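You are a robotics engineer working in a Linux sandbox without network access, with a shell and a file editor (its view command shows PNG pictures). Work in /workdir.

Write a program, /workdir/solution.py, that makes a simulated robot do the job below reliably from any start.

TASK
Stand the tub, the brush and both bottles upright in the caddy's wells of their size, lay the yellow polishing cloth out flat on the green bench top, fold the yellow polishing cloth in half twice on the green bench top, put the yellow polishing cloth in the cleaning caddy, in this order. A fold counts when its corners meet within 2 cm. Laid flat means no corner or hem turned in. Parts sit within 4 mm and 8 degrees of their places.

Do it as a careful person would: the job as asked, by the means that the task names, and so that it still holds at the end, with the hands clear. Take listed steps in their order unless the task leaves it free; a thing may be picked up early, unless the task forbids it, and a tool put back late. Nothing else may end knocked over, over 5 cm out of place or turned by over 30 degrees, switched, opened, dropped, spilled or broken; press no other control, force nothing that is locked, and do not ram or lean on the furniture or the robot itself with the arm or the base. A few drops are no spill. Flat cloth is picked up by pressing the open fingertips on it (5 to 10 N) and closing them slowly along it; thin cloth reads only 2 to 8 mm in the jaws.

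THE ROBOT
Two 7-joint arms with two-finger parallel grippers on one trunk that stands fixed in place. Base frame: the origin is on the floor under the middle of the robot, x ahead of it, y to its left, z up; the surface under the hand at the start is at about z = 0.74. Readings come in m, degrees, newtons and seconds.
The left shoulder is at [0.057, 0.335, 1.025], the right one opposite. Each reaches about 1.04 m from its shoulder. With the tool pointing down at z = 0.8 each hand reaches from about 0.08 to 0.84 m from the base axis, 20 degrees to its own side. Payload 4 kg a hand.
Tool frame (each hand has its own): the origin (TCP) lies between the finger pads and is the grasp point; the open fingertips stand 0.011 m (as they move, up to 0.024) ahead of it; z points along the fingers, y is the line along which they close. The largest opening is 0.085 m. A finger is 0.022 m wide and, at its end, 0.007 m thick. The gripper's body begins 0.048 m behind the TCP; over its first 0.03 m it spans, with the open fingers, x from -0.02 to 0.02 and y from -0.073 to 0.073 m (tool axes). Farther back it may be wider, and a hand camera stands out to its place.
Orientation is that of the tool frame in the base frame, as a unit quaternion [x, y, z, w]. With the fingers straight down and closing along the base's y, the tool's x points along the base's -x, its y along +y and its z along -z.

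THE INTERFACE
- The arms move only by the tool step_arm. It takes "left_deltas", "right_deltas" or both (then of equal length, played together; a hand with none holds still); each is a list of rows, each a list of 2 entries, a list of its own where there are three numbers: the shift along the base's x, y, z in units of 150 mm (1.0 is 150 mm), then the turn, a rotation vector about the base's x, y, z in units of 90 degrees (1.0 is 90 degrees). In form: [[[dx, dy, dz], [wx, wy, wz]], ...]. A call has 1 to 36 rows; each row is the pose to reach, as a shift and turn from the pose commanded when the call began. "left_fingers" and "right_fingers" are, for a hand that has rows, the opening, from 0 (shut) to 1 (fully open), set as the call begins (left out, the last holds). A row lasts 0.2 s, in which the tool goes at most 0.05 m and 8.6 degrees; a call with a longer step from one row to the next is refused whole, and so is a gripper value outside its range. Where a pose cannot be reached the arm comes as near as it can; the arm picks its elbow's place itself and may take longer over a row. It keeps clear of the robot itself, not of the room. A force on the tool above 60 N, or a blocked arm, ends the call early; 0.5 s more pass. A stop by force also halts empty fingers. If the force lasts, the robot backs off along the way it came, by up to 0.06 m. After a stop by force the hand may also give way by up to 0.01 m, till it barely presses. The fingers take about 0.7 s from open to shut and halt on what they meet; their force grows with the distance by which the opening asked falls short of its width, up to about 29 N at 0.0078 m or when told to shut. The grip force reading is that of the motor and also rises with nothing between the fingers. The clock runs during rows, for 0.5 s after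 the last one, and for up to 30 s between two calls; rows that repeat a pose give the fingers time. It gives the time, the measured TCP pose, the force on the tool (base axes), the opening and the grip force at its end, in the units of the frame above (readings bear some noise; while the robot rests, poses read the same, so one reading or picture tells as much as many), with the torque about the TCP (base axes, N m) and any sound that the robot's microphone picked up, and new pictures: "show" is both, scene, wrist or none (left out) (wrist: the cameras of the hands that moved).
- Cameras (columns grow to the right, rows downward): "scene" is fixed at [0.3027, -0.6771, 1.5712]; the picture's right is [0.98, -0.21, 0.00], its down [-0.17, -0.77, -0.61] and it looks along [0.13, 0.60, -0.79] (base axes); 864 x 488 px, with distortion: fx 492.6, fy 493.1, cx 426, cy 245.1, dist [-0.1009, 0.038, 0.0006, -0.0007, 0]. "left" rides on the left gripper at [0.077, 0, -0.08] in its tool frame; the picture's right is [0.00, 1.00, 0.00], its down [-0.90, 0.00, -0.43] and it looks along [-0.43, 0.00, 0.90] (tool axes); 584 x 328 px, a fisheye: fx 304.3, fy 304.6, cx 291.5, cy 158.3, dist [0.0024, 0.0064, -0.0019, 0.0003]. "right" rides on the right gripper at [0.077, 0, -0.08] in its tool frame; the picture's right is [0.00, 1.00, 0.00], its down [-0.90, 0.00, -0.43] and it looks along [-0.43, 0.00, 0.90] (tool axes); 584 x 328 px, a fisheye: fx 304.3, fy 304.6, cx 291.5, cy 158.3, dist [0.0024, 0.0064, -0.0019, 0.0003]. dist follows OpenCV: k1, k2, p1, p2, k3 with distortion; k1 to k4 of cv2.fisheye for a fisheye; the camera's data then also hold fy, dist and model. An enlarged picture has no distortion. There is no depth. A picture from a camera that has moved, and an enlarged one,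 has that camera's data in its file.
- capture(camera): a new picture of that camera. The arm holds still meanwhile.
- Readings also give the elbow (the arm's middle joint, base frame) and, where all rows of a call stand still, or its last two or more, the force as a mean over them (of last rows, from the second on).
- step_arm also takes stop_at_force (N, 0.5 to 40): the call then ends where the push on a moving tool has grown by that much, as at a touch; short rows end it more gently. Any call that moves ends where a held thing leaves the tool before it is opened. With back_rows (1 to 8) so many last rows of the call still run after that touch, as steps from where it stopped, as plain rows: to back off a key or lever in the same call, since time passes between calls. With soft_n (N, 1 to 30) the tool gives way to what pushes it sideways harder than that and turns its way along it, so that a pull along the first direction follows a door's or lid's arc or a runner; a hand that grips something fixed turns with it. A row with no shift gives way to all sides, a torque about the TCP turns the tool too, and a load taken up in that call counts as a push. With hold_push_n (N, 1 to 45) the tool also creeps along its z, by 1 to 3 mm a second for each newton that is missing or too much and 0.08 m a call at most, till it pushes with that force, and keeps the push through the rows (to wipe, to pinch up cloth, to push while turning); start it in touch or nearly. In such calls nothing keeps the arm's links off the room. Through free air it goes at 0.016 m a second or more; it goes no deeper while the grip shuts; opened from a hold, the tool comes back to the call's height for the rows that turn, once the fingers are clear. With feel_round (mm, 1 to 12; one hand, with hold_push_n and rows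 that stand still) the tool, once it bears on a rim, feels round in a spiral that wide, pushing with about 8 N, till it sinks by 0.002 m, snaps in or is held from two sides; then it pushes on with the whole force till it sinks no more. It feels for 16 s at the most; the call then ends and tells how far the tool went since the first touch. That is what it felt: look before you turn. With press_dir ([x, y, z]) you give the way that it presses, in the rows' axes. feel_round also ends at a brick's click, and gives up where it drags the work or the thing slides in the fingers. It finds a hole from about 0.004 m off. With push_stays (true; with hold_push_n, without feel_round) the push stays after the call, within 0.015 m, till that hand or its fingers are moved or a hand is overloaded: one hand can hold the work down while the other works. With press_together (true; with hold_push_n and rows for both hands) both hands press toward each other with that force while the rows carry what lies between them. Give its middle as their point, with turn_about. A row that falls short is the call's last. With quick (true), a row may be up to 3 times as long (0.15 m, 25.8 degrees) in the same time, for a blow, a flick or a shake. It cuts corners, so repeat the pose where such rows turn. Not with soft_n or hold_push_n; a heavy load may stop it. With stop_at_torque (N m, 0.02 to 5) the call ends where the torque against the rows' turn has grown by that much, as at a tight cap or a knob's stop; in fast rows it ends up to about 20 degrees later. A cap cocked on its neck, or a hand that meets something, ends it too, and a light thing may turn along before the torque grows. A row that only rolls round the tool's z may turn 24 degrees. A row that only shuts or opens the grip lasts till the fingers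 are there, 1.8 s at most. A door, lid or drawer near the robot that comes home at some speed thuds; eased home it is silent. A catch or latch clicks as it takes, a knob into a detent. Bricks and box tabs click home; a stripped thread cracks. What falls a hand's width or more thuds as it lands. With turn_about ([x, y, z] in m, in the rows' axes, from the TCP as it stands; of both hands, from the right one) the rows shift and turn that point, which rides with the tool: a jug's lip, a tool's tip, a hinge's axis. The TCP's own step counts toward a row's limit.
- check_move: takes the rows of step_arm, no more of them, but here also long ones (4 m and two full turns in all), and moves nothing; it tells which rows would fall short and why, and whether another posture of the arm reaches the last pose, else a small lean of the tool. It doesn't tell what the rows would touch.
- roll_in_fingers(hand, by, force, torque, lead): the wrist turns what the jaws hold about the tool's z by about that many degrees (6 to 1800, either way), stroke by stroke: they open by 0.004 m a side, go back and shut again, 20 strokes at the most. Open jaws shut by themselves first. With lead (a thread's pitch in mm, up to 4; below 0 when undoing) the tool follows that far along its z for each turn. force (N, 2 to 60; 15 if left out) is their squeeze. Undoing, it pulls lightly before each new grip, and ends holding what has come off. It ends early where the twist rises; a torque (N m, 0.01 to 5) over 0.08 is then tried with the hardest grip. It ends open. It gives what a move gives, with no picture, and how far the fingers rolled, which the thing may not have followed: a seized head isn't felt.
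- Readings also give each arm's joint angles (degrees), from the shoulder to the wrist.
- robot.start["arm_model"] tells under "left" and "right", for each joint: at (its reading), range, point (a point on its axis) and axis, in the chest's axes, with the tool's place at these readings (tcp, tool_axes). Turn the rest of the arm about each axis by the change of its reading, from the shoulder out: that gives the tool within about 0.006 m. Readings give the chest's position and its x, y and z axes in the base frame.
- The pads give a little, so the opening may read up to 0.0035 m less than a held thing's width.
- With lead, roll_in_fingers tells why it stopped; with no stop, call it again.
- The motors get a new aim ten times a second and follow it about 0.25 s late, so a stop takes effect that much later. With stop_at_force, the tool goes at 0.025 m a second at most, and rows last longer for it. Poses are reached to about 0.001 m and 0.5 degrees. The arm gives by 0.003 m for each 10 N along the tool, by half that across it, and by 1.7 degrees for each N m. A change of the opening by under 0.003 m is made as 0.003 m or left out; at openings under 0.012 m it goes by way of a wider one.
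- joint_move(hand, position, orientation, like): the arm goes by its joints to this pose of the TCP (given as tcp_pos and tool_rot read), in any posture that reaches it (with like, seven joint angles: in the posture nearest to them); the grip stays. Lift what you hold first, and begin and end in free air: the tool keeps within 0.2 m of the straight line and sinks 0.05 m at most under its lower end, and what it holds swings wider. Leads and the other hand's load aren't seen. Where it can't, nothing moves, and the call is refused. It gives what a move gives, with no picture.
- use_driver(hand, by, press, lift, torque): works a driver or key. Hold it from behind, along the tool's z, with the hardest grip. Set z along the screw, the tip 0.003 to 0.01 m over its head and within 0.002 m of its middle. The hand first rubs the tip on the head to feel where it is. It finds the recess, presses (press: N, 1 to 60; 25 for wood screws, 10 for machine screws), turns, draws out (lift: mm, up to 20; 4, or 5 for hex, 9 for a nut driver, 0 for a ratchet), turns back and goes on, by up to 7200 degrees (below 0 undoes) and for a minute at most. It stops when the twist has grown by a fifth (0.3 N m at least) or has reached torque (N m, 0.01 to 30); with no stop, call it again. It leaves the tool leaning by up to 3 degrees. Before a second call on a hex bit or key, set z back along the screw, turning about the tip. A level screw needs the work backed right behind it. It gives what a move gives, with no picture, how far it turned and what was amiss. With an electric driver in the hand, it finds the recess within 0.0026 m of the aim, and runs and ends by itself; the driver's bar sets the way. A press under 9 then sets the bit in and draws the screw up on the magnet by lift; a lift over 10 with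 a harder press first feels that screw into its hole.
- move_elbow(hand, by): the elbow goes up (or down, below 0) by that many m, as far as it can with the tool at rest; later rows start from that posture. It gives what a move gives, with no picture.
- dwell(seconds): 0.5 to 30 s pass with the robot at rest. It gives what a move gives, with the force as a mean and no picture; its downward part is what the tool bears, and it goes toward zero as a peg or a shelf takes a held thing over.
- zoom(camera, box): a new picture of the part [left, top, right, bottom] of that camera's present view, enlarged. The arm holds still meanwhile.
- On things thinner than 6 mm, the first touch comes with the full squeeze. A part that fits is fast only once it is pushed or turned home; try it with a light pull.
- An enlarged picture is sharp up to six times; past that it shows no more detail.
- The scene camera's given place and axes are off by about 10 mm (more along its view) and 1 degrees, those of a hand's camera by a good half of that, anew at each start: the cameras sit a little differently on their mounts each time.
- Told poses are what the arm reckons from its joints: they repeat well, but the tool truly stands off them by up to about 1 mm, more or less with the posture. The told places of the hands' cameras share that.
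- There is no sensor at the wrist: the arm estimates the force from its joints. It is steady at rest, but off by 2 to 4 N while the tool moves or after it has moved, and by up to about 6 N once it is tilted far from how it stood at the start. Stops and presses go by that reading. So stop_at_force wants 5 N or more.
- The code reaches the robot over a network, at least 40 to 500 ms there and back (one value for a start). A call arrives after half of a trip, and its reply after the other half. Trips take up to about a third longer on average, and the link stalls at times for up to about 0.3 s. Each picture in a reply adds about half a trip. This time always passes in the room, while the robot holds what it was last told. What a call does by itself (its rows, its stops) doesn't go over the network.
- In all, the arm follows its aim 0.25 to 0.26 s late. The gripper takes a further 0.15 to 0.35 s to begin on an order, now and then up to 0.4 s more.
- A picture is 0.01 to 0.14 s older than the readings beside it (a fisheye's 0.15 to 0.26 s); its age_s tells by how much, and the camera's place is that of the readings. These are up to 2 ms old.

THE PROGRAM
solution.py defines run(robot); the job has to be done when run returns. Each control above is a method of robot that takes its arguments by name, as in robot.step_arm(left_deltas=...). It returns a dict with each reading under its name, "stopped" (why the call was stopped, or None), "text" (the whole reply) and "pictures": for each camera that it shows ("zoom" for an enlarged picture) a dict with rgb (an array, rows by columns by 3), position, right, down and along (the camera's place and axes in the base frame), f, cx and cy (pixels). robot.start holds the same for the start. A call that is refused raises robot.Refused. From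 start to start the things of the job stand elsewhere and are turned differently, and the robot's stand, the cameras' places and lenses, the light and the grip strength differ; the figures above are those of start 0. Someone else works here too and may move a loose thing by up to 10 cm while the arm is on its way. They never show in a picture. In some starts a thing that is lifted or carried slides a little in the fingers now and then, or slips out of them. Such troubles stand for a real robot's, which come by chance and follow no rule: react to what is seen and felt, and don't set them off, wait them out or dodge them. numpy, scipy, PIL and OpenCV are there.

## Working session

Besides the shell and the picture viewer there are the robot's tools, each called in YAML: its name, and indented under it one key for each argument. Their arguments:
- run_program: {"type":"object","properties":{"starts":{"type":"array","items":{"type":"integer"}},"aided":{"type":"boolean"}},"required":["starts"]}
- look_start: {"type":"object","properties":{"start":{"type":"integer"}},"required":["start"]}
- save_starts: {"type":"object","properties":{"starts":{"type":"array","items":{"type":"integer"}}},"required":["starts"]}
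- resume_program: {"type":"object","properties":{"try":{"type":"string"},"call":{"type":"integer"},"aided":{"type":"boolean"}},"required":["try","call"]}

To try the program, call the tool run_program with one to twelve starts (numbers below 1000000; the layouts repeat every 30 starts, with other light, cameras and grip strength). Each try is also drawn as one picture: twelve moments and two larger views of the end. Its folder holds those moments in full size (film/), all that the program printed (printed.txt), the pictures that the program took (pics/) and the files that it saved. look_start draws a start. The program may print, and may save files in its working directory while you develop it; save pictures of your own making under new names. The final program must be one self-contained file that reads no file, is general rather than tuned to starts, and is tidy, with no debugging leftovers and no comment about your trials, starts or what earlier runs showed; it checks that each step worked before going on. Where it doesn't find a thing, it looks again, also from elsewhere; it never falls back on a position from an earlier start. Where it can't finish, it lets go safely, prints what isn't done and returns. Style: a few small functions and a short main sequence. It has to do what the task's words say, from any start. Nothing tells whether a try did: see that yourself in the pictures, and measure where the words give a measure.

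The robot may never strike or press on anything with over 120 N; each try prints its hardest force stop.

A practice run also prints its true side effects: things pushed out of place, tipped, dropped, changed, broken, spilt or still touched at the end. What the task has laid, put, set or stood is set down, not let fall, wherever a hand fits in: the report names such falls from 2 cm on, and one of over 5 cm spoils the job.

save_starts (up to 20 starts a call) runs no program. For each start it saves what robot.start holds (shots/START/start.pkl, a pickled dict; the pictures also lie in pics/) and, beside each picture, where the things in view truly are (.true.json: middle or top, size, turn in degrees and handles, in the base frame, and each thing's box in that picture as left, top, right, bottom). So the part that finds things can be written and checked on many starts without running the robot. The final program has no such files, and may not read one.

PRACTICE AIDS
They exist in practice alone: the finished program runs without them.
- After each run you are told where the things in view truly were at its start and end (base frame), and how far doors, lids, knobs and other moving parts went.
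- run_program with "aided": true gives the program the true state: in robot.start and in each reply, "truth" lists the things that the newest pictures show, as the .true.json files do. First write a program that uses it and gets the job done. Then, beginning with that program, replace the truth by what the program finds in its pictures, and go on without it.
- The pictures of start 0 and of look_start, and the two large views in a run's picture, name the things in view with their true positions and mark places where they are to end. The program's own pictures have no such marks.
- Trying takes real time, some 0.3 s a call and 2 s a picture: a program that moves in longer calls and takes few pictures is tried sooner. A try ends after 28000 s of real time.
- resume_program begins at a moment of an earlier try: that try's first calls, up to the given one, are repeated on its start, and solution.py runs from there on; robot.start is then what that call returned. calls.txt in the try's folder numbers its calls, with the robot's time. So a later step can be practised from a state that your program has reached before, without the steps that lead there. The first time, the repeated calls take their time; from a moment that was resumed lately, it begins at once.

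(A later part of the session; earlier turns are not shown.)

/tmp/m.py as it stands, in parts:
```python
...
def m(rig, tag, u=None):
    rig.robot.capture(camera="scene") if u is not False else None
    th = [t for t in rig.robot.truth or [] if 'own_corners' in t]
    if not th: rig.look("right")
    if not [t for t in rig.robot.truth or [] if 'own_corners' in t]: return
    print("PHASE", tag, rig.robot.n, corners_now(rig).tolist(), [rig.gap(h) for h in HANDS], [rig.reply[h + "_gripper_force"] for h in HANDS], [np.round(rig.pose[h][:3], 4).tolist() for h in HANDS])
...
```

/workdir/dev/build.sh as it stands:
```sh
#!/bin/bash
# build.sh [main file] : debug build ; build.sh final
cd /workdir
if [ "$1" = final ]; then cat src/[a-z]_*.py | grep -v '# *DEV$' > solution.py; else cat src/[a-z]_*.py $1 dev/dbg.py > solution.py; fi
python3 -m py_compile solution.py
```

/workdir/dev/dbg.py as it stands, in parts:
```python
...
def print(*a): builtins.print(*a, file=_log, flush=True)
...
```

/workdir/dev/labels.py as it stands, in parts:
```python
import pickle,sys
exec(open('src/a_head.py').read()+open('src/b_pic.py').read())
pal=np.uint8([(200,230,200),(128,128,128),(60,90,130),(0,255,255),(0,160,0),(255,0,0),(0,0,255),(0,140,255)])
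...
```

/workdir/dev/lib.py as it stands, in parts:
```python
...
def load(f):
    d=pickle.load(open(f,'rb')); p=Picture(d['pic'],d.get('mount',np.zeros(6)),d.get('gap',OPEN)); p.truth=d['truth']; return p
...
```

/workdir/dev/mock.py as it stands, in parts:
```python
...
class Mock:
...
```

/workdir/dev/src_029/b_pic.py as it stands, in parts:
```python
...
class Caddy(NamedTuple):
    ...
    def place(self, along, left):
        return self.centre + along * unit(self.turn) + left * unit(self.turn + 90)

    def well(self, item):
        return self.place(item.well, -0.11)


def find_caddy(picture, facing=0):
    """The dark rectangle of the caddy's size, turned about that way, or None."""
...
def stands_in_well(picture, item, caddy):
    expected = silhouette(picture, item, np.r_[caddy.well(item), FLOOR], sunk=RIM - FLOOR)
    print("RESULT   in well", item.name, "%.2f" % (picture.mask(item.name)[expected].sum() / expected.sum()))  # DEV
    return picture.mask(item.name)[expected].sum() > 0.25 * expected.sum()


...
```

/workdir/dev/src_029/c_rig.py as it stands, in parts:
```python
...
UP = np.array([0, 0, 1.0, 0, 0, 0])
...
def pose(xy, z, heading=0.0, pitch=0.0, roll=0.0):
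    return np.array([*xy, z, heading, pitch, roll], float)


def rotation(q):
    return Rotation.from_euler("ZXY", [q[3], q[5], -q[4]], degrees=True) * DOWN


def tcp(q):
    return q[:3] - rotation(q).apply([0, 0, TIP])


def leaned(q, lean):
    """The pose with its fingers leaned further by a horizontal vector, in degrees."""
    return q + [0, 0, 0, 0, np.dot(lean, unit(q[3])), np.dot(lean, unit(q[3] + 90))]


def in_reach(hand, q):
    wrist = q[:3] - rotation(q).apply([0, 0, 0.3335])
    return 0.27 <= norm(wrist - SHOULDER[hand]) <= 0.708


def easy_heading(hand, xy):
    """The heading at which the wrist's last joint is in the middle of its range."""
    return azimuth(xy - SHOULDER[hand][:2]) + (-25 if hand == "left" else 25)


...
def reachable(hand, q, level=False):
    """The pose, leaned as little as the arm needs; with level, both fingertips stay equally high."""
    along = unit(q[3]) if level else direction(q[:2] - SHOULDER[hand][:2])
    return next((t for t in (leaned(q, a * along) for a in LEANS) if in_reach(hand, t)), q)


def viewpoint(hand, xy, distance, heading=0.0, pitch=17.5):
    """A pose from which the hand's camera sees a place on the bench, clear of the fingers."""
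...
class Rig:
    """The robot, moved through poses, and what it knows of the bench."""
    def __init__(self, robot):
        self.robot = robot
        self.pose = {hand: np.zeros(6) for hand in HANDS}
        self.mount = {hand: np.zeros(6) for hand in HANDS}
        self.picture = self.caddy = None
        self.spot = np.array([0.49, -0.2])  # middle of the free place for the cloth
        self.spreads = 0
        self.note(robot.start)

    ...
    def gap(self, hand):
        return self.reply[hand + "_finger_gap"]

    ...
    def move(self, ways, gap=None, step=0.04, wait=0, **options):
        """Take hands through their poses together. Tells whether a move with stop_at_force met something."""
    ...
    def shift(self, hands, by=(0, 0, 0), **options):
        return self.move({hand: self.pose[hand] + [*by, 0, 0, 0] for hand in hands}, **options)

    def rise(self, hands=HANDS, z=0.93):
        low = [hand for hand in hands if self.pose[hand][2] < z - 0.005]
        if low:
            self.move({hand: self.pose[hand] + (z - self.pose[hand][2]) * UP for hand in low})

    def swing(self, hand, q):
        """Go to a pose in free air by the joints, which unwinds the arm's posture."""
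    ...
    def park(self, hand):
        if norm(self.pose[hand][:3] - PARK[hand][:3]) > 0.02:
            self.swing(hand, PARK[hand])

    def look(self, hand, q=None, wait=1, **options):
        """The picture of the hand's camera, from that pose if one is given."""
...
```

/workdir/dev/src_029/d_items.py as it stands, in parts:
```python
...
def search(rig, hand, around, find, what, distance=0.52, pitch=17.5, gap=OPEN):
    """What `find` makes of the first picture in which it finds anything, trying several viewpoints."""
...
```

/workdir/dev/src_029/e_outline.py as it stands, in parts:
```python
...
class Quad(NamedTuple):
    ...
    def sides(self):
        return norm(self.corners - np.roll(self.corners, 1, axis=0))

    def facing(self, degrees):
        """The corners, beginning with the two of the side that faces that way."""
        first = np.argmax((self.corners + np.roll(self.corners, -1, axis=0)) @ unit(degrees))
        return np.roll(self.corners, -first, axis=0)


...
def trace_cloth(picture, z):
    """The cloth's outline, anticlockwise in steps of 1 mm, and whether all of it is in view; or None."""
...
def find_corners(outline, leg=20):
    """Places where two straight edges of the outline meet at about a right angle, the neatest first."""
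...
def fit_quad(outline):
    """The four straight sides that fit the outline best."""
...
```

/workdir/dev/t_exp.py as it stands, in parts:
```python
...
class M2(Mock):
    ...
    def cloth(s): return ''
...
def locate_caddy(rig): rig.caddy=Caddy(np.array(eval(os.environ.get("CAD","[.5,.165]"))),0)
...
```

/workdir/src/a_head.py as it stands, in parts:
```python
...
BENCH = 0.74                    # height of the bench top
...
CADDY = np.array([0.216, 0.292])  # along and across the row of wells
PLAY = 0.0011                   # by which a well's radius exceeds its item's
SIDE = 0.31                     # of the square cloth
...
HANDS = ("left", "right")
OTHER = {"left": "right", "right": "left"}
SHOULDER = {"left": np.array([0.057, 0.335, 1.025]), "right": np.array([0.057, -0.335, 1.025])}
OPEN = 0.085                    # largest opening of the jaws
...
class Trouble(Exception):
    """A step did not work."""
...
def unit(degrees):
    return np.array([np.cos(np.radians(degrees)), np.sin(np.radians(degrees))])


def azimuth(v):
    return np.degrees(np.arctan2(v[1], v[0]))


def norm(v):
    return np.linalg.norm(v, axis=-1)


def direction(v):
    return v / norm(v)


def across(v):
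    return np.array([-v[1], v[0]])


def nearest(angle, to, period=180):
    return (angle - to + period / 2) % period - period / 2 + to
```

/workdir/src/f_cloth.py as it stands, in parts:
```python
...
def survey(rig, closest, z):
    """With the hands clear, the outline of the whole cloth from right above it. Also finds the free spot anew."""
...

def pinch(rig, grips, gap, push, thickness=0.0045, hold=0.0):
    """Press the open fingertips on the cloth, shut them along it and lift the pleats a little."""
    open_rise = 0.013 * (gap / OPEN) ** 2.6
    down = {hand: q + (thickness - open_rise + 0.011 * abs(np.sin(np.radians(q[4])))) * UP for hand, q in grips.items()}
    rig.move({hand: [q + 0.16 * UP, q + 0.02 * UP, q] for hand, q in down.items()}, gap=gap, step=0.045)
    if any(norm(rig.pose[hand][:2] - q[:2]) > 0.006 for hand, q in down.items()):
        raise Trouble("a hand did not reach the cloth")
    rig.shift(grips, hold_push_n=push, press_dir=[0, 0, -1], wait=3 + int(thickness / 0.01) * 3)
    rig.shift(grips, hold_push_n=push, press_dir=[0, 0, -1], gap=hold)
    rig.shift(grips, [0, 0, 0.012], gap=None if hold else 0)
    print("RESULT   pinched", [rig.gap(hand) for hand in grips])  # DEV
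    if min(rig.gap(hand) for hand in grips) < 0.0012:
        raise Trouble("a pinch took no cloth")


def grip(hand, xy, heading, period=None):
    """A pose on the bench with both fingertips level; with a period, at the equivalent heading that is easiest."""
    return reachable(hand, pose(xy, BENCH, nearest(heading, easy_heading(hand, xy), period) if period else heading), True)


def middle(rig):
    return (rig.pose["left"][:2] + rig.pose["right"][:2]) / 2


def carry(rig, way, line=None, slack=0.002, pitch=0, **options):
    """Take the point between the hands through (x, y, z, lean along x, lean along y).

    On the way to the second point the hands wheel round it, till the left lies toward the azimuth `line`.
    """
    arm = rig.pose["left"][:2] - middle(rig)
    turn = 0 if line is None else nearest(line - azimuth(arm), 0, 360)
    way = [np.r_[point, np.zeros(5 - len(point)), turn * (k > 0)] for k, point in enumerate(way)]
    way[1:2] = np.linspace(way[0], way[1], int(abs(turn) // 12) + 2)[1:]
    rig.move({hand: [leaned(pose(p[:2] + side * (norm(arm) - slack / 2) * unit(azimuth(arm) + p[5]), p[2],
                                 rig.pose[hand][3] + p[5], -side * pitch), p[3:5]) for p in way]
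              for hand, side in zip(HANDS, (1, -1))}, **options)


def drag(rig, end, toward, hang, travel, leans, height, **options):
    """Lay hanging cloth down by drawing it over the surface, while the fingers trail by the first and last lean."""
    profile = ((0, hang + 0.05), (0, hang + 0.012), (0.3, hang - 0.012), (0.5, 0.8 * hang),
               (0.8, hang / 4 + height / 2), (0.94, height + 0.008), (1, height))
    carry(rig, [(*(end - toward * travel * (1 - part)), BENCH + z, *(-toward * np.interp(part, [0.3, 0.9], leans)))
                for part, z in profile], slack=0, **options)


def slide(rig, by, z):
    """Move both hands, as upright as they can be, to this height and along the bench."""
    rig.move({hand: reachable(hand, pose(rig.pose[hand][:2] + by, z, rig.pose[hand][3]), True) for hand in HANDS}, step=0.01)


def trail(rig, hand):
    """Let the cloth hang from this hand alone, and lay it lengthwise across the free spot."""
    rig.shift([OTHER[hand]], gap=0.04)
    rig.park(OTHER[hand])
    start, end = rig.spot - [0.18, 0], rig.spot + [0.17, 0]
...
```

```bash
cd /workdir; ls -d runs/*_start3 runs/*_start10 runs/*_start101; for d in runs/*_start3 runs/*_start10 runs/*_start101; do echo "== $d"; grep -n -B1 -i "left the tool" $d/log.txt 2>/dev/null | cut -c1-230; grep -i -h "slip\|slid\|someone\|moved" $d/printed.txt | cut -c1-200; done; cat runs/028_start3/printed.txt | head -20; head -5 runs/028_start3/calls.txt
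```

```text
runs/005_start3
runs/006_start3
runs/007_start3
runs/008_start3
runs/009_start3
runs/011_start3
runs/012_start3
runs/013_start3
runs/014_start3
runs/015_start3
runs/016_start3
runs/023_start10
runs/023_start3
runs/024_start10
runs/024_start3
runs/027_start3
runs/028_start101
runs/028_start3
runs/029_start3
runs/030_start3
runs/031_start3
runs/032_start3
runs/033_start10
runs/034_start3
== runs/005_start3
Refused: row 1 steps farther than a row can; nothing moved
== runs/006_start3
== runs/007_start3
== runs/008_start3
== runs/009_start3
49-      r: [0.5387, -0.3264, 1.0964] cmd [ 0.54  -0.326  1.1   90.    15.     0.   ] F[0.4, 0.7, 1.1] gap 0.0008 gf 26.9 q [-23, 14, -30, 85, 9, 68, 82]
50:   TEXT ['stopped in row 7 (right hand): the held thing left the tool; the commanded pose is now the measured one']
51:[ 156.9s t=55.6] lay stop=stopped in row 7 (right hand): the held thing left the tool; the commanded pose is now the measured one 
== runs/011_start3
== runs/012_start3
44-      r: [0.5847, -0.1889, 0.7629] a [-90.   0. -15.] F[-0.5, 2.5, 9.5] gap 0.054 gf 0.7 q [15, 55, -15, 79, 31, 58, -133]
45:   TEXT ['stopped in row 1 (left hand): the held thing left the tool; the commanded pose is now the measured one']
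46:[ 172.1s t=124.2]  stop=stopped in row 1 (left hand): the held thing left the tool; the commanded pose is now the measured one 
--
68-      r: [0.5693, -0.1833, 0.7601] a [-90.   1.   0.] F[0.8, 0.1, 15.5] gap 0.0559 gf 4.2 q [4, 51, -20, 88, 22, 44, -124]
69:   TEXT ['stopped in row 1 (right hand): the held thing left the tool; the commanded pose is now the measured one']
70:[ 250.7s t=139.7]  stop=stopped in row 1 (right hand): the held thing left the tool; the commanded pose is now the measured one 
--
162-      r: [0.5576, -0.1842, 0.762] a [-90.   0.   0.] F[0.3, 0.5, 9.0] gap 0.0536 gf 0.9 q [6, 49, -16, 91, 18, 42, -120]
163:   TEXT ['stopped in row 1 (left hand): the held thing left the tool; the commanded pose is now the measured one']
164:[ 495.5s t=190.0]  stop=stopped in row 1 (left hand): the held thing left the tool; the commanded pose is now the measured one 
== runs/013_start3
== runs/014_start3
== runs/015_start3
58-[ 428 t=127.9] held   l: [ 0.4657 -0.0338  0.749 ] [-89.   0.   0.] F[0.5, 1.2, 0.3] gap 0.0016 gf 8.1  r: [ 0.4733 -0.3164  0.7511] [-89.   0.   0.] F[0.7, -1.0, -0.4] gap 0.0029 gf 3.9
59:   TEXT ['stopped in row 22 (left hand): the held thing left the tool; the commanded pose is now the measured one']
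60:[ 451 t=133.1] lift stopped in row 22 (left hand): the held thing left the tool; the commanded pose is now the measured one  l: [ 0.3474 -0.1089  0.9199] [-29.  -7. -20.] F[-0.1, 0.0, 0.4] gap 0.0 gf 0.1  r: [ 0.5927 -0.2414  0
== runs/016_start3
83-RESULT held2 6.0/7 5.3/4 [34, 32, -27, -30]
84:   TEXT ['stopped in row 23 (right hand): the held thing left the tool; the commanded pose is now the measured one']
85:[ 603 t=184.2] lift stopped in row 23 (right hand): the held thing left the tool; the commanded pose is now the measured one  l: [ 0.685  -0.2945  0.9152] [ 46.  -0. -40.] F[0.0, -1.3, 2.3] gap 0.006 gf 5.8 q[39, 61, -19, 42, 2
== runs/023_start3
== runs/024_start3
== runs/027_start3
== runs/028_start3
152-#123 434s t=265.9 ['pinch', 'spread'] s | l [ 0.4154 -0.2404  0.775 ] F[0.2,0.0,-0.2] g0.0/16 q[43,74,-53,46,52,77,138] | r [ 0.4898 -0.3465  0.7747] F[0.7,0.1,-0.5] g2.4/27 q[-24,44,-32,108,36,38,-28]
153:   TEXT ['stopped in row 1 (left hand): the held thing left the tool; the commanded pose is now the measured one']
154:Trying again: stopped in row 1 (left hand): the held thing left the tool; the commanded pose is now the measured one
== runs/029_start3
== runs/030_start3
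== runs/031_start3
== runs/032_start3
== runs/034_start3
== runs/023_start10
== runs/024_start10
== runs/033_start10
== runs/028_start101
539-#453 3674s t=1223.7 ['carry', 'stretch'] s | l [ 0.4907 -0.0538  1.1235] F[-1.4,-0.6,-0.4] g0.0/30 q[34,43,-30,33,21,107,-36] | r [ 0.4911 -0.2062  1.1234] F[-0.7,-0.1,0.8] g1.9/39 q[4,20,-18,69,7,92,127]
540:   TEXT ['stopped in row 5 (left hand): the held thing left the tool; the commanded pose is now the measured one']
541:Trying again: stopped in row 5 (left hand): the held thing left the tool; the commanded pose is now the measured one
--
582-#488 3839s t=1304.1 ['pinch', 'spread'] s | l [0.6821 0.0213 0.7727] F[0.7,-0.5,-0.9] g10.6/38 q[21,71,-22,37,22,75,11] | r [ 0.4787 -0.1553  0.7735] F[-1.1,0.2,-0.7] g0.0/27 q[24,41,2,104,-3,35,-107]
583:   TEXT ['stopped in row 1 (right hand): the held thing left the tool; the commanded pose is now the measured one']
584:Trying again: stopped in row 1 (right hand): the held thing left the tool; the commanded pose is now the measured one
1 8.9 s joint_move
2 15.5 s joint_move
3 20.2 s step_arm
4 20.3 s capture
5 23.3 s step_arm
```

```bash
cd /workdir; cp -r src dev/src_041; python3 - <<'E'
import re
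old=open('src/f_cloth.py').read()
head=old[:old.index('def pinch(')]
new=head+'''def grip(hand, xy, heading, period=None):
    """A pose on the bench with both fingertips level; with a period, at the equivalent heading that is easiest."""
    return reachable(hand, pose(xy, BENCH, nearest(heading, easy_heading(hand, xy), period) if period else heading), True)


def raised(q, z):
    """The grip with the fingertips' lowest edge this much higher."""
    return q + (z + 0.011 * abs(np.sin(np.radians(q[4])))) * UP


def pinch(rig, grips, gap=0.04, push=7, thickness=0.0045):
    """Press the open fingertips on the cloth, shut them along it and lift the pleats a little."""
    down = {hand: raised(q, thickness - 0.013 * (gap / OPEN) ** 2.6) for hand, q in grips.items()}
    rig.move({hand: [q + 0.16 * UP, q + 0.02 * UP, q] for hand, q in down.items()}, gap=gap, step=0.045)
    if any(norm(rig.pose[hand][:2] - q[:2]) > 0.006 for hand, q in down.items()):
        raise Trouble("a hand did not reach the cloth")
    rig.shift(grips, hold_push_n=push, press_dir=[0, 0, -1], wait=3)
    for _ in range(2):          # a pleat that buckles can end the call early
        with suppress(Trouble):
            rig.shift(grips, hold_push_n=push, press_dir=[0, 0, -1], gap=0)
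            break
    with suppress(Trouble):
        rig.shift(grips, [0, 0, 0.012], gap=0)
    print("RESULT   pinched", [rig.gap(hand) for hand in grips])  # DEV
    if min(rig.gap(hand) for hand in grips) < 0.001:
        raise Trouble("a pinch took no cloth")


def middle(rig):
    return (rig.pose["left"][:2] + rig.pose["right"][:2]) / 2


def carry(rig, way, line=None, slack=0.0, **options):
    """Take the point between the hands through (x, y, z, lean along x, lean along y).

    On the way to the second point the hands wheel round it, till the left lies toward the azimuth `line`.
    """
    arm = rig.pose["left"][:2] - middle(rig)
    turn = 0 if line is None else nearest(line - azimuth(arm), 0, 360)
    way = [np.r_[point, np.zeros(5 - len(point)), turn * (k > 0)] for k, point in enumerate(way)]
    if turn:
        way[1:2] = np.linspace(way[0], way[1], int(abs(turn) // 12) + 2)[1:]
    rig.move({hand: [leaned(pose(p[:2] + side * (norm(arm) - slack / 2) * unit(azimuth(arm) + p[5]), p[2],
                                 rig.pose[hand][3] + p[5]), p[3:5]) for p in way]
              for hand, side in SIDES.items()}, **options)


def drag(rig, end, toward, hang, travel, leans, height, **options):
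    """Lay hanging cloth down by drawing it over the bench, while the fingers trail by the first and last lean."""
    profile = ((0, hang + 0.05), (0, hang + 0.012), (0.3, hang - 0.012), (0.5, 0.8 * hang),
               (0.8, hang / 4 + height / 2), (0.94, height + 0.008), (1, height))
    carry(rig, [(*(end - toward * travel * (1 - part)), BENCH + z, *(-toward * np.interp(part, [0.3, 0.9], leans)))
                for part, z in profile], **options)


def trail(rig, hand):
    """Let the cloth hang from this hand alone, and lay it lengthwise across the free spot."""
    rig.shift([OTHER[hand]], gap=0.04)
    rig.park(OTHER[hand])
    start, end = rig.spot - [0.18, 0], rig.spot + [0.17, 0]
    heading = nearest(90, easy_heading(hand, end))
    rig.move({hand: [pose(rig.pose[hand][:2], 1.2, rig.pose[hand][3]), pose(start, 1.25, heading),
                     pose(start, 1.19, heading), pose(end, BENCH + 0.02, heading)]})
    rig.shift([hand], gap=0.04)
    rig.drawn = 1


def let_go(rig):
    """After a mishap, lay down any cloth that is still held, and open the hands."""
    for hand in HANDS[::-1]:
        if 0.001 < rig.gap(hand) < 0.018 and rig.pose[hand][2] > BENCH + 0.045:
            with suppress(Trouble):
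                trail(rig, hand)
    with suppress(Trouble):
        rig.shift(HANDS, gap=0.04)


# ---------------------------------------------------------------- spreading

# Pinches at a corner: place along and inside the hem that is to hang between the hands, heading from it, and cost.
CORNER_GRIPS = {"left": ((0.009, 0.013, 0, 0), (0.009, 0.013, 180, 2e-4), (0.013, 0.009, 90, 4e-4), (0.013, 0.009, 270, 6e-4)),
                "right": ((0.026, 0.012, -90, 0), (0.026, 0.012, 90, 18e-4))}


def hand_points(q):
    return tcp(q) + rotation(q).apply([(0, 0.055, -0.07), (0, 0, -0.07), (0, -0.055, -0.07), (0.077, 0, -0.09)])


def feasible(rig, grips):
    """Whether the arms reach these grips, with the hands clear of each other and of the caddy."""
    points = [hand_points(q) for q in grips.values()]
    return (all(norm(a[:, None] - b).min() > 0.058 for a, b in combinations(points, 2))
            and np.vstack(points)[:, 1].max() < rig.spot[1] + 0.2
            and all(abs(q[4]) < 35 and abs(q[3] - easy_heading(hand, q[:2])) < 155 and in_reach(hand, q) for hand, q in grips.items()))


def corner_pairs(outline):
    """All pairs of corners, the one for the left hand first."""
    return [sorted(pair, key=lambda corner: -corner.place @ unit(65)) for pair in combinations(find_corners(outline), 2)]


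def corner_grips(hand, corner):
    """Pinches at the corner: their cost, their pose, and the heading at which the hem points to the other hand."""
    hem = azimuth(corner.inward) - 45
    for along, inside, skew, cost in CORNER_GRIPS[hand]:
        q = grip(hand, corner.place + along * unit(hem) + inside * unit(hem + 90), hem + skew, 360)
        yield cost + 5e-5 * abs(q[4]), q, nearest(skew - 90 * SIDES[hand], q[3], 360)


def best_corners(rig, outline):
    """Grips on the two corners that are neatest and likeliest to end one hem, and the headings to hang them at; or None."""
    options = []
    for a, b in corner_pairs(outline):
        length = norm(a.place - b.place)
        cost = a.flaw + b.flaw + 0.02 * length + 0.1 * (length < 0.11) + 0.002 * (a.place[1] - b.place[1] < 0.4 * length)
        for pair in product(corner_grips("left", a), corner_grips("right", b)):
            costs, grips, headings = zip(*pair)
            options.append((cost + sum(costs), dict(zip(HANDS, grips)), dict(zip(HANDS, headings))))
    return next((option[1:] for option in sorted(options, key=lambda option: option[0]) if feasible(rig, option[1])), None)


def trailing_hem(rig, outline):
    """Grips on both ends of the hem that trailed when the cloth was last laid, if it is mostly open and that hem straight."""
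    if cv2.contourArea(np.float32(outline)) < 0.75 * SIDE ** 2:
        return None
    for a, b in corner_pairs(outline):
        along, length = direction(a.place - b.place), norm(a.place - b.place)
        path = abs(nearest(a.index - b.index, 0, len(outline))) * 0.001
        inward = across(along) * np.sign(across(along) @ (a.inward + b.inward))
        if SIDE - 0.04 < length and path < min(1.08 * length, SIDE + 0.02) and inward[0] * rig.drawn > 0.7:
            grips = {"left": grip("left", a.place - 0.014 * along + 0.013 * inward, azimuth(along) - 180, 360),
                     "right": grip("right", b.place + 0.014 * along + 0.013 * inward, azimuth(along), 360)}
            if feasible(rig, grips):
                return grips


def skim(rig, by, lean=(0, 0)):
    """Move both hands along the bench, just over the cloth."""
    z = BENCH + 0.0055 + 0.02 * np.sin(np.radians(norm(lean)))
    rig.move({hand: reachable(hand, leaned(pose(q[:2] + by, z, q[3]), lean), True) for hand, q in rig.pose.items()}, step=0.01)


def lay_out(rig, centre, way, hang, lean):
    """Lay the hanging cloth down round a place, drawing it away from the robot (way 1) or toward it (-1), and let go."""
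    toward = np.array([way, 0])
    end = centre + toward * (SIDE / 2 - 0.012)
    drag(rig, end, toward, hang, abs(end[0] - np.clip(end[0] - 0.4 * way, 0.22, 0.74)), (30 * (way < 0), -lean), 0.022)
    skim(rig, -0.004 * toward, lean * toward)
    rig.shift(HANDS, gap=0.04, wait=1)
    rig.drawn = way


def fetch(rig, outline):
    """Take the cloth with one hand, well clear of the caddy's walls and items, and trail it across the free spot."""
    locate_caddy(rig)
    inside = outline + 0.025 * direction(outline.mean(axis=0) - outline)
    local = rig.caddy.local(inside)
    clear = inside[((np.abs(local) - CADDY / 2).max(axis=1) > 0.07) | (np.abs(local - COMPARTMENT).max(axis=1) < 0.05)]
    if not len(clear):
        raise Trouble("there is no safe place to take the cloth")
    xy = clear[np.random.choice(np.argsort(norm(clear - rig.spot))[:len(clear) // 2 + 1])]
    hand = HANDS[int(xy[1] < 0)]
    rig.park(OTHER[hand])
    pinch(rig, {hand: grip(hand, xy, rig.caddy.turn + 90, 180)}, thickness=0.012)
    trail(rig, hand)


def shake_out(rig, corners):
    """Lift the cloth by two corners, draw them apart and lay it down."""
    grips, headings = corners
    pinch(rig, grips)
    carry(rig, [(*middle(rig), 0.9), (*rig.spot, 1.1)])
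    arm = rig.pose["left"][:2] - middle(rig)
    half = max(norm(arm), 0.1)
    rig.move({hand: pose(rig.spot + side * half * direction(arm), 1.1, rig.pose[hand][3]) for hand, side in SIDES.items()}, step=0.01)
    rig.move({hand: pose(rig.spot + [0, side * half], 1.1, headings[hand]) for hand, side in SIDES.items()})
    rig.move({hand: pose(rig.spot + [0, side * max(half, 0.12)], 1.1, headings[hand]) for hand, side in SIDES.items()},
             step=0.005, stop_at_force=6)
    lay_out(rig, rig.spot - [0, 0.02], 1, 0.25, 0)
    skim(rig, (0.045, 0))


def draw_flat(rig, grips):
    """Lift the cloth by one hem and lay it down the other way than last time."""
    pinch(rig, grips)
    carry(rig, [(*middle(rig), 0.9), (*rig.spot, 1.1)], 90, slack=0.002)
    lay_out(rig, rig.spot, -rig.drawn, 0.28, 15)
    rig.shift(HANDS, [0, 0, 0.04], step=0.015)


# ---------------------------------------------------------------- folding and stowing

SPINE = 70                      # the way that the first fold comes to face


def fold_once(rig, quad):
    """Lift the cloth by its middle line, so that the halves hang together, and lay them down."""
    left, right = quad.facing(90).reshape(2, 2, 2).mean(axis=1)
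    along = direction(right - left)
    pinch(rig, {"left": grip("left", left + 0.0155 * along, azimuth(along)),
                "right": grip("right", right - 0.0155 * along, azimuth(along))})
    toward, end, top = unit(SPINE), rig.spot + [0.015, 0.095], BENCH + 0.19
    carry(rig, [(*middle(rig), top), (*(end - 0.26 * toward), top, *(-20 * toward))], SPINE + 90, slack=0.002, step=0.025, wait=2)
    drag(rig, end, toward, 0.14, 0.26, (20, 0), 0.014, step=0.02)
    rig.shift(HANDS, gap=0.025)
    rig.move({hand: np.r_[q[:3] - rotation(q).apply([0, 0, 0.07]), q[3:]] for hand, q in rig.pose.items()}, step=0.02)


def near_end(quad, depth, inset):
    """Grips side by side, so deep in the folded cloth's near end, and the way from there to its far end."""
    far, left, right, _ = quad.facing(SPINE)
    toward = direction(far - left)
    centre, arm = (left + right) / 2 + depth * toward, (across(toward) @ (left - right) / 2 - inset) * across(toward)
    return {hand: grip(hand, centre + side * arm, azimuth(toward) + 90 * side) for hand, side in SIDES.items()}, toward


def far_corner(rig, expected):
    """Where the right camera sees the corner that is expected about there."""
    traced = trace_cloth(rig.look("right"), BENCH + 0.003)
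    places = [corner.place for corner in find_corners(traced[0])] if traced else []
    print("RESULT   aim", [np.int32(1000 * (place - expected)).tolist() for place in places if norm(place - expected) < .06])  # DEV
    return next((place for place in places if norm(place - expected) < 0.035), expected)


def stroke(rig, hem, toward):
    """With shut fingers, brush the pleats that were left standing over and down to the hem."""
    def along(*way):
        return {hand: [raised(grip(hand, hem + by * toward + 0.06 * side * across(toward), rig.pose[hand][3]), z) for by, z in way]
                for hand, side in SIDES.items()}

    rig.move(along((-0.055, 0.045)), gap=0, wait=2)
    rig.move(along((-0.045, 0.013), (-0.018, 0.0105), (0, 0.0085), (0.004, 0.0085), (0.008, 0.0125), (0.008, 0.05)), step=0.008)


def fold_again(rig, quad):
    """Take both layers at the strip's near end and turn them over onto its far end."""
    grips, toward = near_end(quad, 0.0175, 0.017)
    pinch(rig, {hand: leaned(q, 1.5 * toward) for hand, q in grips.items()}, push=8, thickness=0.005)
    arc = ((0.024, 0.054), (0.072, 0.09), (0.144, 0.09), (0.204, 0.054))
    carry(rig, [(*(middle(rig) + by * toward), BENCH + z) for by, z in arc], step=0.02, wait=1)
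    right = far_corner(rig, quad.facing(SPINE)[3] - 0.013 * toward) - 0.0395 * toward + 0.0135 * across(toward)
    end = middle(rig) + right - rig.pose["right"][:2]
    carry(rig, [(*end, BENCH + 0.02)], step=0.02)
    rig.shift(HANDS, gap=0.06, wait=2)
    rig.shift(HANDS, [0, 0, 0.045], step=0.015, wait=2)
    stroke(rig, end + 0.044 * toward, toward)


def over_caddy(rig, along, z, aside):
    """A point for carry over the compartment, leaning aside so and ahead as much as the right arm needs."""
    xy, far = rig.caddy.place(along, 0.046), unit(rig.caddy.turn)
    right = pose(xy - norm(rig.pose["right"][:2] - middle(rig)) * across(far), BENCH + z)
    leans = [ahead * far + aside * across(far) for ahead in range(50)]
    return np.r_[xy, right[2], next((lean for lean in leans if in_reach("right", leaned(right, lean))), leans[-1])]


def stow(rig, quad):
    """Take the cloth by its last fold and draw it into the compartment over the far wall, which combs the layers even."""
    locate_caddy(rig)
    pinch(rig, near_end(quad, 0.0365, 0.018)[0], OPEN, 10, 0.009)
    way = [over_caddy(rig, *point) for point in ((0.122, 0.23, 8), (0.122, 0.16, 8), (0.122, 0.112, 8), (0.09, 0.098, 8),
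                                                 (0.05, 0.06, 0), (0.026, 0.026, -8), (0.018, 0.014, -8))]
    way[-1][2] += 0.02 * np.sin(np.radians(way[-1][3]))
    carry(rig, [(*middle(rig), way[0][2]), *way[:2]], rig.caddy.turn + 90, step=0.03, wait=2)
    carry(rig, way[2:], step=0.015)
    rig.look("right")  # DEV
    rig.shift(HANDS, gap=0.04, wait=2)
    rig.shift(HANDS, [0, 0, 0.016], step=0.01)
    rig.shift(HANDS, [*(-0.05 * unit(rig.caddy.turn)), 0], step=0.01)


# ---------------------------------------------------------------- the cloth from heap to caddy

def rectangle(outline, short, long):
    """The outline's quad if it is a neat rectangle of that size, which turned-in corners or uneven layers spoil."""
    quad = fit_quad(outline)
    return quad if np.abs(np.sort(quad.sides) - [short, short, long, long]).max() < 0.015 and quad.flaws.max() < 0.012 else None


def is_stowed(rig, outline):
    locate_caddy(rig)
    print("RESULT   in caddy", *(np.int32(f(rig.caddy.local(outline) - COMPARTMENT, axis=0) * 1000) for f in (np.min, np.max)))  # DEV
    return np.abs(rig.caddy.local(outline) - COMPARTMENT).max() < 0.12 and fit_quad(outline).sides.max() < SIDE / 2 + 0.025


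def stow_cloth(rig):
    """Look at the cloth after each step; go on if the step worked, and else go back as far as need be."""
    last, repeats = 0, -1
    for _ in range(14):
        outline = survey(rig, 0.58 if last < 3 else 0.36, BENCH + (0.003, 0.003, 0.003, 0.006, 0.008, 0.012)[last])
        quad = fit_quad(outline); print("RESULT after", last, rig.robot.n, np.int32(quad.sides * 1000), np.int32(quad.flaws * 1000), rig.robot.cloth())  # DEV
        if last == 5 and is_stowed(rig, outline):
            return
        steps = [(fetch, outline), (shake_out, best_corners(rig, outline)), (draw_flat, trailing_hem(rig, outline)),
                 (fold_once, rectangle(outline, SIDE, SIDE)), (fold_again, rectangle(outline, SIDE / 2, SIDE)),
                 (stow, rectangle(outline, SIDE / 2, SIDE / 2))]
        ready = [k for k, (_, plan) in enumerate(steps[:last + 2]) if plan is not None and (k != last or repeats < 2)]
        stage = max(ready, default=0)
        last, repeats = stage, (repeats + 1) * (stage == last)
        step, plan = steps[stage]
        try:
            step(rig, plan)
        except (Trouble, rig.robot.Refused) as trouble:
            print("Trying again:", trouble)
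            let_go(rig)
    raise Trouble("the cloth's steps kept failing")


'''
open('src/f_cloth.py','w').write(new)
def sub(f,a,b):
    s=open(f).read(); assert a in s,(f,a); open(f,'w').write(s.replace(a,b))
sub('src/a_head.py','    return v / norm(v)\n','    return v / norm(v)[..., None]\n')
sub('src/a_head.py','OTHER = {','SIDES = {"left": 1, "right": -1}\nOTHER = {')
sub('src/a_head.py','PLAY = 0.0011','COMPARTMENT = np.array([0, 0.034])  # its middle, from the caddy\'s\nPLAY = 0.0011')
sub('src/b_pic.py','''    def well(self, item):''','''    def local(self, xy):
        return (xy - self.centre) @ np.transpose([unit(self.turn), unit(self.turn + 90)])

    def well(self, item):''')
sub('src/b_pic.py','> 0.25 * expected.sum()','> 0.1 * expected.sum()')
sub('src/c_rig.py','        self.spreads = 0\n','        self.drawn = 1                      # 1 or -1: the cloth was last drawn away from the robot or toward it\n')
sub('src/c_rig.py','(-25 if hand == "left" else 25)','-25 * SIDES[hand]'.replace('-25','(-25)') )
sub('src/c_rig.py','+ (-25) * SIDES[hand]','- 25 * SIDES[hand]')
E
grep -n "SIDES\[hand\]" src/c_rig.py; dev/build.sh; cat dev/t_cloth.py | head -30; cat dev/lib.py
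```

```text
35:    return azimuth(xy - SHOULDER[hand][:2]) - 25 * SIDES[hand]
exec(open('/workdir/dev/lib.py').read())
M=pickle.load(open('/workdir/dev/mounts014.pkl','rb'))
def mm(v): return (np.asarray(v)*1000).round().astype(int).tolist()
def get(run,s,name):
    f=f'/workdir/runs/{run}_start{s}/{name}.pkl'
    if not os.path.exists(f): return None
    d=pickle.load(open(f,'rb')); p=Picture(d['pic'],M.get((s,'right'),np.zeros(6))); p.truth=d['truth']; return p
if __name__=='__main__':
  for name in sys.argv[2:]:
    for s in (3,4,5,6,7,8,9,11,13,15,23,24):
        p=get(sys.argv[1],s,name)
        if p is None: continue
        C=true(p,'cloth','own_corners'); o,whole=trace_cloth(p,BENCH+.003)
        area=cv2.contourArea(np.float32(o*1000),True)/1e6
        if name in('heap','pass1'):
            print(name,s,whole,round(area/SIDE**2,2),[(int(np.argmin(norm(C[:,:2]-c.place))),mm(norm(C[:,:2]-c.place).min()),round(float(c.flaw)*1000,1),int(azimuth(c.inward))) for c in find_corners(o)])
        else:
            q=fit_quad(o); k=[np.argmin(norm(C[:,:2]-c)) for c in q.corners]
            print(name,s,int(whole),round(area/SIDE**2,3),'sides',mm(q.sides),'flaws',mm(q.flaws),'local',[round(1000*float(min([c.flaw for c in find_corners(o) if norm(c.place-x)<.02]+[.009])),1) for x in q.corners],'true off',mm(norm(C[k,:2]-q.corners)),'z',mm(C[k,2]-.741),'spread',mm(max(norm(a-b) for a in C for b in C)))
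import pickle,glob,sys,os,builtins
exec(''.join(open(f).read() for f in sorted(glob.glob('/workdir/src/[a-z]_*.py'))))
np.set_printoptions(precision=4,suppress=True,linewidth=200)
def load(f):
    d=pickle.load(open(f,'rb')); p=Picture(d['pic'],d.get('mount',np.zeros(6)),d.get('gap',OPEN)); p.truth=d['truth']; return p
def true(p,name,key='centre'):
    t=[t for t in p.truth or [] if name in t['name'] and key in t]; return np.array(t[0][key]) if t else None
def sheet(ims,c,out='/workdir/pics/v.png'):
    ims=list(ims)
    while len(ims)%c: ims.append(ims[0]*0)
    cv2.imwrite(out,np.vstack([np.hstack(ims[i:i+c]) for i in range(0,len(ims),c)]))
```

```bash
cd /workdir; cat > dev/t_port.py <<'E'
exec(open('/workdir/dev/lib.py').read()); import re,time
class R: drawn=1
for d in sorted(glob.glob('/workdir/runs/04[01]_start*')+glob.glob('/workdir/runs/03[234]_start*')):
    T=open(d+'/log.txt').read(); pic=lambda n: load(glob.glob(f'{d}/{int(n):03d}_*.pkl')[0])
    G=re.findall(r'RESULT   grips (\[.*?\]) (\[.*?\]) .*?(\[.*?\])',T); 
    if not G: continue
    rig=R(); rig.spot=np.array(G[0][0].strip('[]').split(),float)
    h=re.search(r'RESULT heap (\d+)',T); t=time.time(); o=trace_cloth(pic(h[1]),.743)[0]; b=best_corners(rig,o); t=time.time()-t
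    dl=np.abs(b[0]['left']-eval(G[0][1])).max(); dr=np.abs(b[0]['right']-eval(G[0][2])).max()
    S=re.findall(r'RESULT spread (\d+)',T); hem=trailing_hem(rig,trace_cloth(pic(S[0]),.743)[0])
    ok=[rectangle(trace_cloth(pic(m[-1]),BENCH+z)[0],*sz) is not None if m else None for m,z,sz in ((S,.003,(SIDE,SIDE)),(re.findall(r'RESULT fold1 (\d+)',T),.006,(SIDE/2,SIDE)),(re.findall(r'RESULT fold2 (\d+)',T),.008,(SIDE/2,SIDE/2)))]
    print(d[14:],'%.1fs'%t,'%.3f %.3f'%(dl,dr),{h:(int(b[0][h][3]),int(b[1][h])) for h in HANDS},hem and len(G)>1 and '%.3f'%np.abs(hem['left']-eval(G[1][1])).max(),ok)
E
python3 dev/t_port.py
```

```text
032_start11 0.2s 0.000 0.010 {'left': (9, -90), 'right': (-39, 0)} 0.000 [True, True, False]
032_start13 0.1s 0.000 0.004 {'left': (9, -90), 'right': (-39, 0)} 0.000 [True, True, True]
032_start15 0.3s 0.000 0.010 {'left': (7, -90), 'right': (-42, 0)} 0.000 [True, True, True]
032_start23 0.0s 0.000 0.010 {'left': (8, -90), 'right': (-42, 0)} 0.000 [True, True, True]
032_start24 0.7s 0.000 0.003 {'left': (-84, -179), 'right': (-41, 0)} 0.000 [True, True, True]
032_start3 0.2s 0.000 0.009 {'left': (10, -90), 'right': (-40, 0)} 0.000 [True, True, True]
032_start4 0.3s 0.000 0.003 {'left': (-79, -180), 'right': (-41, 0)} 0.000 [True, True, True]
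032_start5 0.3s 0.000 0.004 {'left': (7, -90), 'right': (-42, 0)} 0.000 [True, True, False]
032_start6 0.3s 0.000 0.014 {'left': (10, -90), 'right': (-38, 0)} None [True, True, True]
032_start7 0.2s 0.000 0.010 {'left': (11, -90), 'right': (-41, 0)} 89.777 [True, True, False]
032_start8 0.5s 0.000 0.003 {'left': (6, -90), 'right': (-41, 0)} 0.000 [True, True, False]
032_start9 0.1s 0.000 0.004 {'left': (8, -90), 'right': (-39, 0)} 0.000 [True, True, True]
033_start1 0.1s 0.000 0.005 {'left': (9, -90), 'right': (-42, 0)} 0.000 [True, True, True]
033_start10 0.0s 0.000 0.015 {'left': (9, -90), 'right': (-42, 0)} None [False, None, None]
033_start12 0.1s 0.000 0.003 {'left': (8, -90), 'right': (-41, 0)} 0.000 [True, True, True]
033_start14 0.3s 0.000 0.014 {'left': (7, -90), 'right': (-42, 0)} 0.000 [True, True, True]
033_start16 0.1s 0.000 0.003 {'left': (12, -90), 'right': (-41, 0)} 0.000 [True, True, True]
033_start17 0.1s 0.000 0.004 {'left': (8, -90), 'right': (-41, 0)} 0.000 [True, True, False]
033_start18 0.1s 0.000 0.015 {'left': (5, -90), 'right': (-41, 0)} 5.004 [True, True, False]
033_start19 0.4s 0.000 0.009 {'left': (7, -90), 'right': (-41, 0)} 96.333 [False, None, None]
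033_start2 0.3s 0.000 0.014 {'left': (10, -90), 'right': (-41, 0)} None [False, True, None]
033_start20 0.1s 0.000 0.002 {'left': (6, -90), 'right': (-41, 0)} 3.500 [True, True, False]
033_start21 0.5s 0.000 0.004 {'left': (10, -90), 'right': (-40, 0)} 0.000 [True, True, False]
033_start22 0.1s 0.000 0.014 {'left': (9, -90), 'right': (-40, 0)} None [True, True, False]
034_start11 0.1s 0.000 0.000 {'left': (10, -90), 'right': (-41, 0)} 0.000 [True, True, False]
034_start12 0.1s 0.000 0.000 {'left': (9, -90), 'right': (-40, 0)} 0.000 [True, True, False]
034_start13 0.1s 0.000 0.000 {'left': (8, -90), 'right': (-42, 0)} 0.000 [True, True, True]
034_start15 0.3s 0.000 0.000 {'left': (8, -90), 'right': (-39, 0)} 0.000 [True, True, True]
034_start17 0.1s 0.000 0.000 {'left': (10, -90), 'right': (-41, 0)} 0.000 [True, True, False]
034_start23 0.0s 0.000 0.000 {'left': (9, -90), 'right': (-43, 0)} 0.000 [True, True, False]
034_start3 0.3s 0.000 0.000 {'left': (9, -90), 'right': (-39, 0)} 0.000 [True, True, False]
034_start5 0.3s 0.000 0.000 {'left': (8, -90), 'right': (-41, 0)} 0.000 [True, True, True]
034_start6 0.3s 0.000 0.000 {'left': (9, -90), 'right': (-40, 0)} 0.000 [True, True, False]
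034_start7 0.1s 0.000 0.000 {'left': (9, -90), 'right': (-42, 0)} 0.000 [True, True, False]
034_start8 0.4s 0.000 0.000 {'left': (7, -90), 'right': (-41, 0)} 0.000 [True, True, False]
034_start9 0.1s 0.000 0.000 {'left': (9, -90), 'right': (-41, 0)} 0.000 [True, True, True]
040_start11 0.2s 0.000 0.000 {'left': (9, -90), 'right': (-39, 0)} 0.000 [True, True, True]
040_start12 0.1s 0.000 0.000 {'left': (8, -90), 'right': (-41, 0)} 0.000 [True, True, True]
040_start13 0.1s 0.000 0.000 {'left': (7, -90), 'right': (-40, 0)} 0.000 [True, True, True]
040_start15 0.3s 0.000 0.000 {'left': (9, -90), 'right': (-42, 0)} 0.000 [True, True, True]
040_start17 0.1s 0.000 0.000 {'left': (10, -90), 'right': (-41, 0)} 0.000 [True, True, True]
040_start23 0.0s 0.000 0.000 {'left': (8, -90), 'right': (-43, 0)} 0.000 [True, True, True]
040_start4 0.3s 0.000 0.000 {'left': (-81, -179), 'right': (-43, 0)} 0.000 [True, True, True]
040_start5 0.3s 0.000 0.000 {'left': (6, -90), 'right': (-42, 0)} 0.000 [True, True, True]
040_start6 0.3s 0.000 0.000 {'left': (9, -90), 'right': (-40, 0)} 0.000 [True, True, True]
040_start7 0.1s 0.000 0.000 {'left': (9, -90), 'right': (-41, 0)} 0.000 [True, True, True]
040_start8 0.4s 0.000 0.000 {'left': (9, -90), 'right': (-40, 0)} 0.000 [True, True, True]
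040_start9 0.1s 0.000 0.000 {'left': (8, -90), 'right': (-40, 0)} 0.000 [True, True, True]
041_start11 0.1s 0.000 0.000 {'left': (7, -90), 'right': (-40, 0)} 0.000 [True, True, True]
041_start12 0.1s 0.000 0.000 {'left': (9, -90), 'right': (-41, 0)} 0.000 [True, True, True]
041_start13 0.1s 0.000 0.000 {'left': (7, -90), 'right': (-42, 0)} 0.000 [True, True, True]
041_start15 0.2s 0.000 0.000 {'left': (6, -90), 'right': (-40, 0)} 0.000 [True, True, True]
041_start17 0.1s 0.000 0.000 {'left': (10, -90), 'right': (-41, 0)} 0.000 [True, True, True]
041_start23 0.0s 0.000 0.000 {'left': (8, -90), 'right': (-40, 0)} 0.000 [True, True, True]
041_start4 0.3s 0.000 0.000 {'left': (-81, -180), 'right': (-43, 0)} 0.000 [True, True, True]
041_start5 0.3s 0.000 0.000 {'left': (7, -90), 'right': (-40, 0)} 0.000 [True, True, True]
041_start6 0.3s 0.000 0.000 {'left': (9, -90), 'right': (-40, 0)} 0.000 [True, True, True]
041_start7 0.1s 0.000 0.000 {'left': (9, -90), 'right': (-41, 0)} 0.000 [True, True, True]
041_start8 0.4s 0.000 0.000 {'left': (10, -90), 'right': (-41, 0)} 0.000 [True, True, True]
041_start9 0.1s 0.000 0.000 {'left': (8, -90), 'right': (-40, 0)} 0.000 [True, True, True]
```

```bash
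cd /workdir; cat > dev/t_mock.py <<'E'
import sys; sys.argv=['x']; __name__='m'
exec(open('/workdir/dev/lib.py').read()); exec(open('/workdir/dev/mock.py').read().split("    def capture")[0]); import re
class M2(Mock):
    n=0
    def cloth(s): return ''
    def step_arm(s,**k):
        r=Mock.step_arm(s,**k); r['left_finger_gap']=r['right_finger_gap']=.003; return r
for st in (4,11,23):
    d=f'/workdir/runs/041_start{st}'; T=open(d+'/log.txt').read(); pic=lambda n: load(glob.glob(f'{d}/{int(n):03d}_*.pkl')[0])
    P=[pic(n) for n in re.findall(r'RESULT (?:heap|spread|fold1|fold2|stow) (\d+)',T)]; robot=M2(f'x_start{st}'); rig=Rig(robot)
    rig.spot=np.array(re.search(r'RESULT   grips \[(.*?)\]',T)[1].split(),float); cad=find_caddy(P[-1]); it=iter(P)
    def look(s,hand,q=None,wait=1,**k):
        if q is not None: s.move({hand:q},wait=wait,**k)
        return pic(re.search(r"pic (\d+) right \['far_corner|pic (\d+) right \['flip",T)[2])
    Rig.look=look
    def locate_caddy(rig): rig.caddy=cad
    def survey(rig,closest,z):
        rig.rise(); rig.park('left'); rig.swing('right',viewpoint('right',rig.spot,.58)); print('t',round(robot.t)); return trace_cloth(next(it),z)[0]
    stow_cloth(rig); survey=None
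    rig.rise(); fetch(rig,trace_cloth(P[-1],.75)[0]); fetch(rig,trace_cloth(P[0],.75)[0]); let_go(rig)
E
python3 dev/t_mock.py
```

```text
t 0
RESULT after 0 0 [171 222 217  47] [24 27 22 20] 
RESULT   pinched [0.003, 0.003]
t 30
RESULT after 1 0 [312 268 305 324] [21  4  4 16] 
RESULT   pinched [0.003, 0.003]
t 50
RESULT after 2 0 [315 309 305 305] [5 9 4 3] 
RESULT   pinched [0.003, 0.003]
t 72
RESULT after 3 0 [155 312 154 317] [2 1 7 5] 
RESULT   pinched [0.003, 0.003]
RESULT   aim [[-2, -1], [24, 51], [-58, 12]]
t 96
RESULT after 4 0 [157 156 160 154] [2 4 2 1] 
RESULT   pinched [0.003, 0.003]
t 119
RESULT after 5 0 [160 135 162 136] [6 3 3 3] 
RESULT   in caddy [-26 -79] [112  96]
RESULT   pinched [0.003]
RESULT   pinched [0.003]
t 0
RESULT after 0 0 [168 222 219  50] [24 28 22 20] 
RESULT   pinched [0.003, 0.003]
t 27
RESULT after 1 0 [297 306 313 311] [4 4 7 5] 
RESULT   pinched [0.003, 0.003]
t 46
RESULT after 2 0 [312 312 312 312] [2 7 6 3] 
RESULT   pinched [0.003, 0.003]
t 68
RESULT after 3 0 [153 312 156 317] [1 1 6 6] 
RESULT   pinched [0.003, 0.003]
RESULT   aim [[-2, 0], [26, 53]]
t 90
RESULT after 4 0 [156 156 158 157] [1 3 3 4] 
RESULT   pinched [0.003, 0.003]
t 114
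RESULT after 5 0 [159 142 164 142] [1 4 8 1] 
RESULT   in caddy [-38 -73] [107  93]
RESULT   pinched [0.003]
RESULT   pinched [0.003]
t 0
RESULT after 0 0 [166 218 218  52] [21 29 20 18] 
RESULT   pinched [0.003, 0.003]
t 27
RESULT after 1 0 [292 297 313 312] [5 4 7 4] 
RESULT   pinched [0.003, 0.003]
t 47
RESULT after 2 0 [313 312 311 311] [1 6 5 2] 
RESULT   pinched [0.003, 0.003]
t 68
RESULT after 3 0 [156 314 155 319] [1 1 4 5] 
RESULT   pinched [0.003, 0.003]
RESULT   aim [[-8, -4], [20, 49]]
t 91
RESULT after 4 0 [165 160 156 158] [7 3 4 1] 
RESULT   pinched [0.003, 0.003]
t 114
RESULT after 5 0 [167 132 161 150] [2 5 9 3] 
RESULT   in caddy [-36 -87] [109  89]
RESULT   pinched [0.003]
RESULT   pinched [0.003]
```

```bash
cd /workdir; dev/build.sh
```

```text
(no output)
```

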